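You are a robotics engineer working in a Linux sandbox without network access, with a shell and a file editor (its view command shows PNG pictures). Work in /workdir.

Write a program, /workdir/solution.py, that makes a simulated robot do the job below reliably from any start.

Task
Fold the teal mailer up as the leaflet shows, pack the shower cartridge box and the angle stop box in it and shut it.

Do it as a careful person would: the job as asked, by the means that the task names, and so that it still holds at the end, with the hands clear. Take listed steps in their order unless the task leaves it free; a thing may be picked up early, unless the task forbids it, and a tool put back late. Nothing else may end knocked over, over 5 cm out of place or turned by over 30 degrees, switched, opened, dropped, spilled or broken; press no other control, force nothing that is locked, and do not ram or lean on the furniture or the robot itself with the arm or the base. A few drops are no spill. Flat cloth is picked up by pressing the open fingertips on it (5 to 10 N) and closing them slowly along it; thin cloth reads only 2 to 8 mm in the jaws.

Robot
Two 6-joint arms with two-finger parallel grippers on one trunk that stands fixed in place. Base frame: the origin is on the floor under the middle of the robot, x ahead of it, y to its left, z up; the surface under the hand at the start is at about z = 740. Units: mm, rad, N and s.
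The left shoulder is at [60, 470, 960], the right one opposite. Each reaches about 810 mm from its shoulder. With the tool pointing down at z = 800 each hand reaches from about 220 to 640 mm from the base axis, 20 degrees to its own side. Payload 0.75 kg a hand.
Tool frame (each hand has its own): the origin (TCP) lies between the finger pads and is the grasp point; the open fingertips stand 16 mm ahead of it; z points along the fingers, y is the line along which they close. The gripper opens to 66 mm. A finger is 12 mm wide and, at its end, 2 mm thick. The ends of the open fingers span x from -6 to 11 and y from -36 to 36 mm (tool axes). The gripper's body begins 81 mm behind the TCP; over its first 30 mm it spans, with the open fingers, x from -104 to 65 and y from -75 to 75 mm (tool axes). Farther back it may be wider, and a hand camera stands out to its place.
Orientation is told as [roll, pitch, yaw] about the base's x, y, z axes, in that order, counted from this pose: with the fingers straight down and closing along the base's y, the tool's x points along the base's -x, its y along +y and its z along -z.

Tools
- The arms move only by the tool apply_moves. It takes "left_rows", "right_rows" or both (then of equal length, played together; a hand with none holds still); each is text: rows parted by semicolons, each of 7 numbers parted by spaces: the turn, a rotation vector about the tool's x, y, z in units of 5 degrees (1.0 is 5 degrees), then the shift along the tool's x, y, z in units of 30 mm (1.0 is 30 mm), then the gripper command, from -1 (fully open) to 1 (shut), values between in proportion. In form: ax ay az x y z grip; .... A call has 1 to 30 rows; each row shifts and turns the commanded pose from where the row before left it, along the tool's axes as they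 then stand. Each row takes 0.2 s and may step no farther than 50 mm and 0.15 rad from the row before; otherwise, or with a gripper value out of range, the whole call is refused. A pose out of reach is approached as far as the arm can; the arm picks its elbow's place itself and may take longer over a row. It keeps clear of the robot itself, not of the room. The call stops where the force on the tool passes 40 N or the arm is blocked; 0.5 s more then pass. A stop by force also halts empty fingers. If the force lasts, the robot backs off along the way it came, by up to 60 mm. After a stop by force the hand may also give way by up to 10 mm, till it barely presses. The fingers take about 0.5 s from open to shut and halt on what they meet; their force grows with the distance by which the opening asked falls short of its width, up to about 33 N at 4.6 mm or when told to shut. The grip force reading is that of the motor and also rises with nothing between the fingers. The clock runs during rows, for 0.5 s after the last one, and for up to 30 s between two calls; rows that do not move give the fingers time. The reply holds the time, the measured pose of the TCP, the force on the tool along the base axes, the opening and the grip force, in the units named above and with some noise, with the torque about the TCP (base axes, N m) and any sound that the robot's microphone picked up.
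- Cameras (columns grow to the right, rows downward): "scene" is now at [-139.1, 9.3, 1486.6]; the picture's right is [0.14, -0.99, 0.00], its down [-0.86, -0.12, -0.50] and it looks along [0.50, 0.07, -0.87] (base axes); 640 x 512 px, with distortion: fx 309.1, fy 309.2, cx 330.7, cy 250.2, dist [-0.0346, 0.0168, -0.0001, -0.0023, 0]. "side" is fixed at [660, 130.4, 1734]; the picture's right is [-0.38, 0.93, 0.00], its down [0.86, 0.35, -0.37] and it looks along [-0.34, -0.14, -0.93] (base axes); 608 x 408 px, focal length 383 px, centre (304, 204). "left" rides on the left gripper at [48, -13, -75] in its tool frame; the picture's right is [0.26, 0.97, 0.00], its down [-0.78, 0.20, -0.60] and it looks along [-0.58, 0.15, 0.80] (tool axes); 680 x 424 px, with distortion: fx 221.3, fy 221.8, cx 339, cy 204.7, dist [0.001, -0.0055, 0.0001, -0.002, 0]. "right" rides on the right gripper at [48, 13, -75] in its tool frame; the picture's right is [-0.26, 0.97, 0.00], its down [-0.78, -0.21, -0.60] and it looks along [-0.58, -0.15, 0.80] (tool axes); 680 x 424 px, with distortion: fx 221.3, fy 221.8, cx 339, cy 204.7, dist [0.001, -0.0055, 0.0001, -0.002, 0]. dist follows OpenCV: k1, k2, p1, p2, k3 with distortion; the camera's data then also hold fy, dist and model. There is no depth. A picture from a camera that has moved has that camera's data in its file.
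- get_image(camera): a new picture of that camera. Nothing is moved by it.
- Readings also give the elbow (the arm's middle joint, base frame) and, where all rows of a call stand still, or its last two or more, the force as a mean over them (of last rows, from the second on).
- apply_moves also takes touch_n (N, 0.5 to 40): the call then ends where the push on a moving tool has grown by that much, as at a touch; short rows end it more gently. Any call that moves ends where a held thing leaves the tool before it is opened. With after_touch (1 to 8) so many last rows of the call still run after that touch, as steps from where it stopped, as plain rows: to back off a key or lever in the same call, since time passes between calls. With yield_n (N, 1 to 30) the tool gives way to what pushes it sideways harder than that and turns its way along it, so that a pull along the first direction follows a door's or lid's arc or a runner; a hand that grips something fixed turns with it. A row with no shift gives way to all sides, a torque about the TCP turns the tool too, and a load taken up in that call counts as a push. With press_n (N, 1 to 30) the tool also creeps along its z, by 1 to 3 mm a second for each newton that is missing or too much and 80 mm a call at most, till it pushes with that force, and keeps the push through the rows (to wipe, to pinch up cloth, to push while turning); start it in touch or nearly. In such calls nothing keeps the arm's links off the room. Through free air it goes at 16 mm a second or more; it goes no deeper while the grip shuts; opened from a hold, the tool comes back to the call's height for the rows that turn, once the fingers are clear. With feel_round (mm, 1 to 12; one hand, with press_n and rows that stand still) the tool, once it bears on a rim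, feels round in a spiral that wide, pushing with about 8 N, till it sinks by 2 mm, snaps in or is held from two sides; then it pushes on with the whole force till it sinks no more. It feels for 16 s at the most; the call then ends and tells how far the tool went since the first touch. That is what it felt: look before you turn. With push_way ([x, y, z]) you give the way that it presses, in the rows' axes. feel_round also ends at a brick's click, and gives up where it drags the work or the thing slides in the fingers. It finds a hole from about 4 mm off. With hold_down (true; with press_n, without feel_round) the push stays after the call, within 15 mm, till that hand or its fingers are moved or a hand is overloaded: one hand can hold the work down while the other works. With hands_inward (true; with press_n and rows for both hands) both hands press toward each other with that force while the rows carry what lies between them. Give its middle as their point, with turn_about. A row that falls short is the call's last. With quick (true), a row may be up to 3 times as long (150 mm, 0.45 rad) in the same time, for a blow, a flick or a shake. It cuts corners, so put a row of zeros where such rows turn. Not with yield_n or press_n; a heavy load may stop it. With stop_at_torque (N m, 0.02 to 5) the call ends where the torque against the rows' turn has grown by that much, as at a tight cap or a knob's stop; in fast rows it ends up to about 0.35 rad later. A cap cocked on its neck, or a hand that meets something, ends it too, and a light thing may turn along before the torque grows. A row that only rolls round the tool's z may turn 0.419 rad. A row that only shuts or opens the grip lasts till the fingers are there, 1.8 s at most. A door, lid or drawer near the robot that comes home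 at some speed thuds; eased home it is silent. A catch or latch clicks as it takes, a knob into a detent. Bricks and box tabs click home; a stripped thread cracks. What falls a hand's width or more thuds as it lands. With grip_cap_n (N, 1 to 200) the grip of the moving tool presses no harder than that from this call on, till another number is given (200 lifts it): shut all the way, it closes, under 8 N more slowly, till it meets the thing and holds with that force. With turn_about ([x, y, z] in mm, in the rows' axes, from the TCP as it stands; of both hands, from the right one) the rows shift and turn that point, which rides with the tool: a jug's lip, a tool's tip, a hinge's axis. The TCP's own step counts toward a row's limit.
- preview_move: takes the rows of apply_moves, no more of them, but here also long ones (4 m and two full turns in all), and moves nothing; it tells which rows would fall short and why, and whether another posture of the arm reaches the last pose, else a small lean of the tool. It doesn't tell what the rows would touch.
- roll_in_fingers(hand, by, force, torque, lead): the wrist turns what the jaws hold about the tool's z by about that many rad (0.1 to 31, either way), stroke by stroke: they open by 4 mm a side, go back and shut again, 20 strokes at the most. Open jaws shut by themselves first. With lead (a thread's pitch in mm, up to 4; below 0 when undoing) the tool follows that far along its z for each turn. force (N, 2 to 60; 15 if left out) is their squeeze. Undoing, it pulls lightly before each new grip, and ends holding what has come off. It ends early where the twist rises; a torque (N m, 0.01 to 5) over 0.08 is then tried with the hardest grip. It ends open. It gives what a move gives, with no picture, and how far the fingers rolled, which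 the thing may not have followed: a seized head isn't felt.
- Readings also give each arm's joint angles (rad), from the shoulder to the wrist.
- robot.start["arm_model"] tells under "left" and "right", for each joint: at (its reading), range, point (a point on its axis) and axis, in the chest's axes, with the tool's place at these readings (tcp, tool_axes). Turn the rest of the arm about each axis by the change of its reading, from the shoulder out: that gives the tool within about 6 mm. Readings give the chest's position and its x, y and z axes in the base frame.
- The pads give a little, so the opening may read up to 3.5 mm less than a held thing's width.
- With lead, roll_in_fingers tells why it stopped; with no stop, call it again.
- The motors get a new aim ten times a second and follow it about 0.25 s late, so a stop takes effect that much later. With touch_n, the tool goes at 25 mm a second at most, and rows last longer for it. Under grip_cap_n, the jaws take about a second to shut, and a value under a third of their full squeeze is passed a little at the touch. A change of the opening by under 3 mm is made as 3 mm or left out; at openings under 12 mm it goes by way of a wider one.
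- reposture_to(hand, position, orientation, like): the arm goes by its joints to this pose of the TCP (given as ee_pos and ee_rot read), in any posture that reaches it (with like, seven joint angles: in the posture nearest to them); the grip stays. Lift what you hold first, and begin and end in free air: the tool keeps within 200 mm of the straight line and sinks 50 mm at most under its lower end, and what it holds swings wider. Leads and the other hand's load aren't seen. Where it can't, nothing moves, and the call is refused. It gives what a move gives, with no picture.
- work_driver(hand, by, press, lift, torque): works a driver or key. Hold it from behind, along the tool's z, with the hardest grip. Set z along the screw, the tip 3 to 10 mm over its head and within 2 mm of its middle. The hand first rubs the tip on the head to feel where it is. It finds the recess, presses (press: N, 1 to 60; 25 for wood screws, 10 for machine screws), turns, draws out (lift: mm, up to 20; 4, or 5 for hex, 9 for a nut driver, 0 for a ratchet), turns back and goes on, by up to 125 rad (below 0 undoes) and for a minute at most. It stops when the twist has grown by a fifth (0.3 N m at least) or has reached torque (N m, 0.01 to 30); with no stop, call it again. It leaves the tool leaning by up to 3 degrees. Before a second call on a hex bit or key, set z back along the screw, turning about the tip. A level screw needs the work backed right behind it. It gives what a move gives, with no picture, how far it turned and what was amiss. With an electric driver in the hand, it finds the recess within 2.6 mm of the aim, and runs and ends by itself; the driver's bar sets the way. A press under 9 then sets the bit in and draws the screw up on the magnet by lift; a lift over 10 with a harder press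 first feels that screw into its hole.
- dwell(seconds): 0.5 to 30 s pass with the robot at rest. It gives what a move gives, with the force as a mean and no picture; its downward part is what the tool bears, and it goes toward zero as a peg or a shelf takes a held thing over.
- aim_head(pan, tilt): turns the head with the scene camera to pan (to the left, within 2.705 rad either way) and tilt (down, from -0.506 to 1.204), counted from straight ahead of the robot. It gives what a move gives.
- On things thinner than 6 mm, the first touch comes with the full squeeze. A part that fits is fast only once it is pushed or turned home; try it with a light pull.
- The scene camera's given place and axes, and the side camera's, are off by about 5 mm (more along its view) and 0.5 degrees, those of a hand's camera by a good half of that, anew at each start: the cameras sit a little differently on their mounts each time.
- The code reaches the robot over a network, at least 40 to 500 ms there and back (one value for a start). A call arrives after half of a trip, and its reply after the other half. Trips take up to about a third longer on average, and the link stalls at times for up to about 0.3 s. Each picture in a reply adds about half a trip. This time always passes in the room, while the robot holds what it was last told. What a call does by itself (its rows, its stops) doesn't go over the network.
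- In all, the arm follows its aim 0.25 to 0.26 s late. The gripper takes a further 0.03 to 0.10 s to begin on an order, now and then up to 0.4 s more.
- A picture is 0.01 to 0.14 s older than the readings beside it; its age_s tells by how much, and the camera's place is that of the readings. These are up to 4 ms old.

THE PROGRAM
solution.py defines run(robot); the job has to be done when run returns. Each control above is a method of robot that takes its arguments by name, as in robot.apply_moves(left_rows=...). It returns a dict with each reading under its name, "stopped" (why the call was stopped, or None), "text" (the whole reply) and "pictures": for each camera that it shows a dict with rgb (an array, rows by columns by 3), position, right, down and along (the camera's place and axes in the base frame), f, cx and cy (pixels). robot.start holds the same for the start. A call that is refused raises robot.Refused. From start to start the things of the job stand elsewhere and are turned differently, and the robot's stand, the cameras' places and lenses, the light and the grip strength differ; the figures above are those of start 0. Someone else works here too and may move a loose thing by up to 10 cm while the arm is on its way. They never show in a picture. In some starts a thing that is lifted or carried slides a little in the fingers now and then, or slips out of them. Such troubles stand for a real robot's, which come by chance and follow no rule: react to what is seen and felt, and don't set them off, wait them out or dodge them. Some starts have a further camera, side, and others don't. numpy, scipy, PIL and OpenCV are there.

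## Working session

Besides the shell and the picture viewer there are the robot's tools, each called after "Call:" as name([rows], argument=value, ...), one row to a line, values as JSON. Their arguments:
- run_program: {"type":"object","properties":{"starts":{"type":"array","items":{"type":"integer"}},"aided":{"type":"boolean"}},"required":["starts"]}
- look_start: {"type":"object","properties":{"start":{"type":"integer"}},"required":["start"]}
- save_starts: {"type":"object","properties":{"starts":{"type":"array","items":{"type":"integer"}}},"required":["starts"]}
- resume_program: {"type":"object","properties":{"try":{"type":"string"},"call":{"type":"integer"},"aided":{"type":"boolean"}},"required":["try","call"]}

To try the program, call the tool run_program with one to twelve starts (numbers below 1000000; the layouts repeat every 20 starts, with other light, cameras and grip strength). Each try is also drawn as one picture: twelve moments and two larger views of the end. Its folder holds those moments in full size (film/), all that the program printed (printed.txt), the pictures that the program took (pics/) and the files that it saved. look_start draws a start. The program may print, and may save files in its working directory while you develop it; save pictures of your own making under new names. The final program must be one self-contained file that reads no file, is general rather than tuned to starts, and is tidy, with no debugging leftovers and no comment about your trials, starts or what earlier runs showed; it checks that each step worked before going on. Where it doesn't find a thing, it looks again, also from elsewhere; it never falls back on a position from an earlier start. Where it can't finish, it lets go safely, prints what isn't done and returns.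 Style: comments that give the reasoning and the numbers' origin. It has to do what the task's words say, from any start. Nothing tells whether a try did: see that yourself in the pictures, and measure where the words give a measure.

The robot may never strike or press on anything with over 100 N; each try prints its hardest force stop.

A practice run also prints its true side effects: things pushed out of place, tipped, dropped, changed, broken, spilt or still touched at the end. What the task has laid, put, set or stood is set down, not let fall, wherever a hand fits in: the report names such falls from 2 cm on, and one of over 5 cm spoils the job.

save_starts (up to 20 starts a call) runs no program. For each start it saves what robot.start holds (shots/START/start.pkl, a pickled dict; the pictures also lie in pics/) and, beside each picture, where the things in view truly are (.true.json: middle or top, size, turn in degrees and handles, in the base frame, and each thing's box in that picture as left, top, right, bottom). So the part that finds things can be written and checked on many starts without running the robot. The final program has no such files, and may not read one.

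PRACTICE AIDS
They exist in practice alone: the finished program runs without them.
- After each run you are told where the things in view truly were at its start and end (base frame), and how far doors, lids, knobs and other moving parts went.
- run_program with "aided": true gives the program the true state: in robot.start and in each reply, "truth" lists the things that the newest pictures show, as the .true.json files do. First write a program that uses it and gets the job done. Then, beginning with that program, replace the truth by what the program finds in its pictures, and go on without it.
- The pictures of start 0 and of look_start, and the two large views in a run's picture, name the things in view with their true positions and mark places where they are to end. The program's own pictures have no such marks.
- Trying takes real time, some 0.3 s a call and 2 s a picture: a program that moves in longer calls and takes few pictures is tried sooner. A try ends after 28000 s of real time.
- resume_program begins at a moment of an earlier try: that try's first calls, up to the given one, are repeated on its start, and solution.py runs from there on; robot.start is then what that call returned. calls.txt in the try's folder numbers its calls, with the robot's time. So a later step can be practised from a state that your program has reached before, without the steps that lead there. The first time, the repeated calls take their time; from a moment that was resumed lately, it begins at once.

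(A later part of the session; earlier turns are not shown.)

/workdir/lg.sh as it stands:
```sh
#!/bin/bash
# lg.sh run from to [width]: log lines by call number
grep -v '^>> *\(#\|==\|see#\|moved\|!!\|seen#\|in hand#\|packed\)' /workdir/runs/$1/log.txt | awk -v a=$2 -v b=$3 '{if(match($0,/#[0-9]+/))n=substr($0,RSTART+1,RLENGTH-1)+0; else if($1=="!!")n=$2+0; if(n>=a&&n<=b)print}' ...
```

```bash
cd /workdir && ./lg.sh 058_start201 163 192 220; echo ----; ./lg.sh 058_start206 140 170 220; echo ----;  ./lg.sh 058_start218 177 240 220; echo; ./lg.sh 058_start217 178 206 220
```

```text
 see#163 slr 549 0.99 d(0.1 0.3 0.6)
== #163 lifting the front wall: front=23 (361 -4 742 y-89 t0)
#169 push 56 r[36.5 -81.4 30.] e[1.5 -1.5 -3.7] F[2 -6 -3] w41.4 l[-52.2 19.4 1.3] e[-2.2 -0.6 -1.7] F[1 4 15] front=46 M=(366 -6 741 y-86 t0)
#170 push 95 r[34.9 -48.7 41.7] e[-0.1 1. -1.3] F[4 -7 2] w41.2 l[-52.1 19.5 1.2] e[-2.1 -0.5 -1.8] F[-2 1 16] front=87
#171 push 133 r[33.7 -26.2 32.2] e[-1.3 -1.9 -0.6] F[4 -7 6] w40.9 l[-52.2 19.4 1.2] e[-2.2 -0.6 -1.8] F[-1 -1 15] front=123
#172 held r[34. -23.1 30.3] e[-1. 1.2 -2.5] F[0 -2 4] w40.7 front=129
 moved 180 teal mailer [366.0, -6.0, 741.0] [356.0, 7.0, 756.0] -86.0 -84.0
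 moved 181 teal mailer [356.0, 7.0, 756.0] [363.0, -1.0, 795.0] -84.0 -85.0
#181 front rl=-3 ol=-7 il=-2 front=76 or=1 ber=1 rr=1 ir=1 M=(363 -1 795 y-85 t11)
 moved 182 teal mailer [363.0, -1.0, 795.0] [340.0, 125.0, 878.0] -85.0 -144.0
 see#185 slr 55 0.07 d(68.3 1.2 -13.4) front=23/76 or=-0/3
 moved 186 teal mailer [340.0, 125.0, 878.0] [339.0, 164.0, 742.0] -144.0 -157.0
 see#189 slr 458 0.97 d(0.2 0.5 0.1)
== #189 raising the front wall: rl=1 ol=0 il=1 front=76 tuck=1 or=0 wr=1 ber=1 rr=0 ir=1 (339 164 742 y-157 t0)
 moved 195 teal mailer [338.0, 167.0, 742.0] [350.0, 75.0, 743.0] -157.0 -119.0
 moved 196 teal mailer [350.0, 75.0, 743.0] [359.0, 4.0, 743.0] -119.0 -90.0
----
 see#140 slr 535 0.99 d(-2.7 -1.1 0.3)
== #140 lifting the front wall: front=17 (355 3 742 y-89 t0)
#149 push 51 r[37.1 -88.5 25.5] e[2.1 -5.3 -5.6] F[3 -7 -3] w40.1 l[-50.6 21.6 2.] e[-0.6 1.6 -1.] F[1 4 15] front=36 M=(359 3 741 y-87 t0)
#150 push 92 r[34.7 -54.5 42.5] e[-0.3 -3.1 -0.5] F[7 -10 3] w39.8 l[-52.9 23.7 1.7] e[-2.9 3.7 -1.3] F[-1 2 14] front=70 M=(368 3 741 y-82 t0)
#151 push 133 r[33.5 -35.4 29.4] e[-1.5 -11.1 -3.4] F[6 -9 6] w39.8 l[-52.9 23.7 1.7] e[-2.9 3.7 -1.3] F[-1 0 13] front=94
#152 held r[33.3 -31.1 28.7] e[-1.7 -6.8 -4.2] F[0 -5 5] w39.7 front=101
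 moved 158 teal mailer [368.0, 3.0, 741.0] [357.0, 15.0, 757.0] -82.0 -79.0
 moved 159 teal mailer [357.0, 15.0, 757.0] [361.0, 5.0, 795.0] -79.0 -81.0
#159 front ol=-9 rl=-4 il=-2 ber=1 front=50 fer=1 or=1 rr=1 ir=1 M=(361 5 795 y-81 t12)
 moved 160 teal mailer [361.0, 5.0, 795.0] [344.0, 123.0, 879.0] -81.0 -139.0
 see#163 slr 53 0.07 d(53.4 2.5 -7.7) front=16/50
 moved 164 teal mailer [344.0, 124.0, 879.0] [377.0, 168.0, 742.0] -140.0 -153.0
 see#167 slr 465 0.98 d(-2.0 -1.5 -0.4)
== #167 raising the front wall: bel=1 ol=0 rl=1 il=1 wr=1 ber=1 front=50 fer=0 or=0 rr=0 ir=0 (377 168 742 y-153 t0)
 moved 173 teal mailer [379.0, 167.0, 741.0] [371.0, 45.0, 742.0] -153.0 -150.0
 moved 174 teal mailer [371.0, 45.0, 742.0] [367.0, -10.0, 742.0] -150.0 -148.0
----
 see#177 slr 545 0.99 d(1.6 2.3 0.3)
== #177 lifting the front wall: front=16 (351 -2 742 y-92 t0)
#188 push 51 r[38.2 -88.3 26.4] e[3.2 -4.8 -4.5] F[2 -7 -4] w40.3 l[-50.8 21.1 1.9] e[-0.8 1.1 -1.1] F[-1 2 14] front=36 M=(354 -3 741 y-90 t0)
 moved 189 teal mailer [354.0, -3.0, 741.0] [376.0, -3.0, 741.0] -90.0 -78.0
#189 push 92 r[38.6 -55.9 37.9] e[3.6 -4.4 -5.2] F[9 -9 3] w40.3 l[-54.8 25.2 1.8] e[-4.8 5.2 -1.2] F[-1 3 13] front=47 M=(376 -3 741 y-78 t0)
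 moved 190 teal mailer [376.0, -3.0, 741.0] [393.0, -2.0, 741.0] -78.0 -68.0
#190 push 133 r[42.8 -19.1 24.2] e[7.8 5.2 -8.6] F[7 -5 2] w39.1 l[-55.9 27.6 1.9] e[-5.9 7.6 -1.1] F[-1 2 14] front=22 M=(393 -2 741 y-68 t0)
#191 held r[41.7 -16.9 23.1] e[6.7 7.4 -9.8] F[1 -1 1] w39.1 M=(392 -2 741 y-68 t0)
#201 front M=(392 -2 742 y-68 t0)
 see#205 slr 535 0.98 d(2.0 2.6 0.3)
== #205 raising the front wall: front=22 (392 -2 742 y-68 t0)
 moved 212 teal mailer [393.0, -2.0, 742.0] [364.0, -2.0, 742.0] -68.0 -89.0
#212 drag [-35.6 -17.7 0.] -22 l[-177.7 36.7 3.2] e[1.4 3.7 0.2] F[-5 -4 8] r[150.6 -114.8 4.1] e[2.6 2.9 1.1] F[1 5 2] M=(364 -2 742 y-89 t0)
 see#217 slr 548 0.99 d(1.6 2.5 0.3)
== #217 putting the mailer back: (364 -3 742 y-89 t0)
#223 push 55 r[35.5 -87.4 30.3] e[0.5 -6.8 -2.8] F[4 -9 -1] w40.3 l[-51.4 20. 1.6] e[-1.4 0. -1.4] F[-3 2 16] front=45 M=(365 -3 741 y-89 t0)
#224 push 94 r[33.7 -51.9 42.9] e[-1.3 -1.9 -0.1] F[5 -9 4] w39.5 l[-51.4 20. 1.7] e[-1.4 -0. -1.3] F[-4 -1 17] front=90
#225 push 133 r[33. -26.1 32.2] e[-2. -1.8 -0.6] F[5 -7 5] w39.1 l[-51.3 20. 1.6] e[-1.3 -0. -1.4] F[-3 0 16] front=132
#226 held r[33.3 -24.1 30.8] e[-1.7 0.2 -2.1] F[1 -3 5] w39.1 fer=-1 front=135 fel=-1
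 moved 233 teal mailer [365.0, -3.0, 741.0] [357.0, 9.0, 741.0] -89.0 -87.0
#234 front wr=1 or=1 rr=1 ber=1 front=80 M=(357 9 741 y-87 t0)
 see#238 slr 553 0.97 d(2.1 2.6 0.1)
== #238 raising the front wall: wr=1 fer=-1 or=1 rr=1 ber=1 front=80 fel=-1 (357 9 741 y-87 t0)
 moved 245 teal mailer [357.0, 9.0, 742.0] [383.0, 11.0, 785.0] -88.0 -86.0

 see#178 slr 564 0.99 d(1.3 1.4 0.6)
== #178 lifting the front wall: front=27 (358 4 742 y-90 t0)
#185 push 59 r[35.5 -82.5 33.3] e[0.5 -4.4 -1.6] F[6 -9 0] w40.0 l[-51.1 20.3 2.1] e[-1.1 0.3 -0.9] F[-1 4 15] front=52 M=(358 4 741 y-90 t0)
#186 push 96 r[35. -46.5 42.7] e[0. 2.2 -0.2] F[7 -8 3] w39.4 l[-51.1 20.3 2.1] e[-1.1 0.3 -0.9] F[0 2 14] front=97
#187 push 133 r[35.3 -22.8 32.5] e[0.3 1.4 -0.4] F[7 -6 5] w39.0 l[-51.2 20.2 2.] e[-1.2 0.2 -1.] F[0 0 14] front=134
#188 held r[35.3 -21.6 31.3] e[0.3 2.7 -1.6] F[2 -3 5] w39.0 fer=-3 front=136 fel=-3
 moved 195 teal mailer [359.0, 4.0, 741.0] [348.0, 17.0, 753.0] -90.0 -88.0
!! 195 apply_moves stopped in row 7 (left hand): the arm was blocked; the commanded pose 
>> raising the front wall: stopped in row 7 (left hand): the arm was blocked; the commanded pose is now the measured one
 moved 196 teal mailer [348.0, 17.0, 753.0] [348.0, 22.0, 742.0] -88.0 -88.0
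 see#205 slr 566 0.97 d(1.3 1.4 0.7)
== #205 raising the front wall: wr=1 fer=-1 rr=1 or=1 ber=1 front=81 fel=-1 (348 22 742 y-88 t0)
 moved 209 teal mailer [349.0, 20.0, 742.0] [355.0, -2.0, 743.0] -88.0 -90.0
```

```bash
cd /workdir && sed -n 150,172p runs/058_start204/calls.txt | cut -c1-200
```

```text
150 318.1 s apply_moves
151 319.5 s apply_moves
152 322.7 s apply_moves
153 323.9 s apply_moves
154 324.7 s apply_moves
155 325.4 s apply_moves
156 327.6 s apply_moves
157 329.8 s apply_moves
158 332.0 s apply_moves
159 362.6 s dwell
160 365.0 s apply_moves
161 367.0 s apply_moves
162 373.0 s apply_moves
163 374.2 s apply_moves
164 374.9 s apply_moves
165 376.3 s apply_moves
166 378.8 s apply_moves
167 380.6 s apply_moves
168 382.2 s apply_moves
169 383.6 s apply_moves
170 385.4 s apply_moves
171 386.9 s apply_moves
172 388.5 s apply_moves
```

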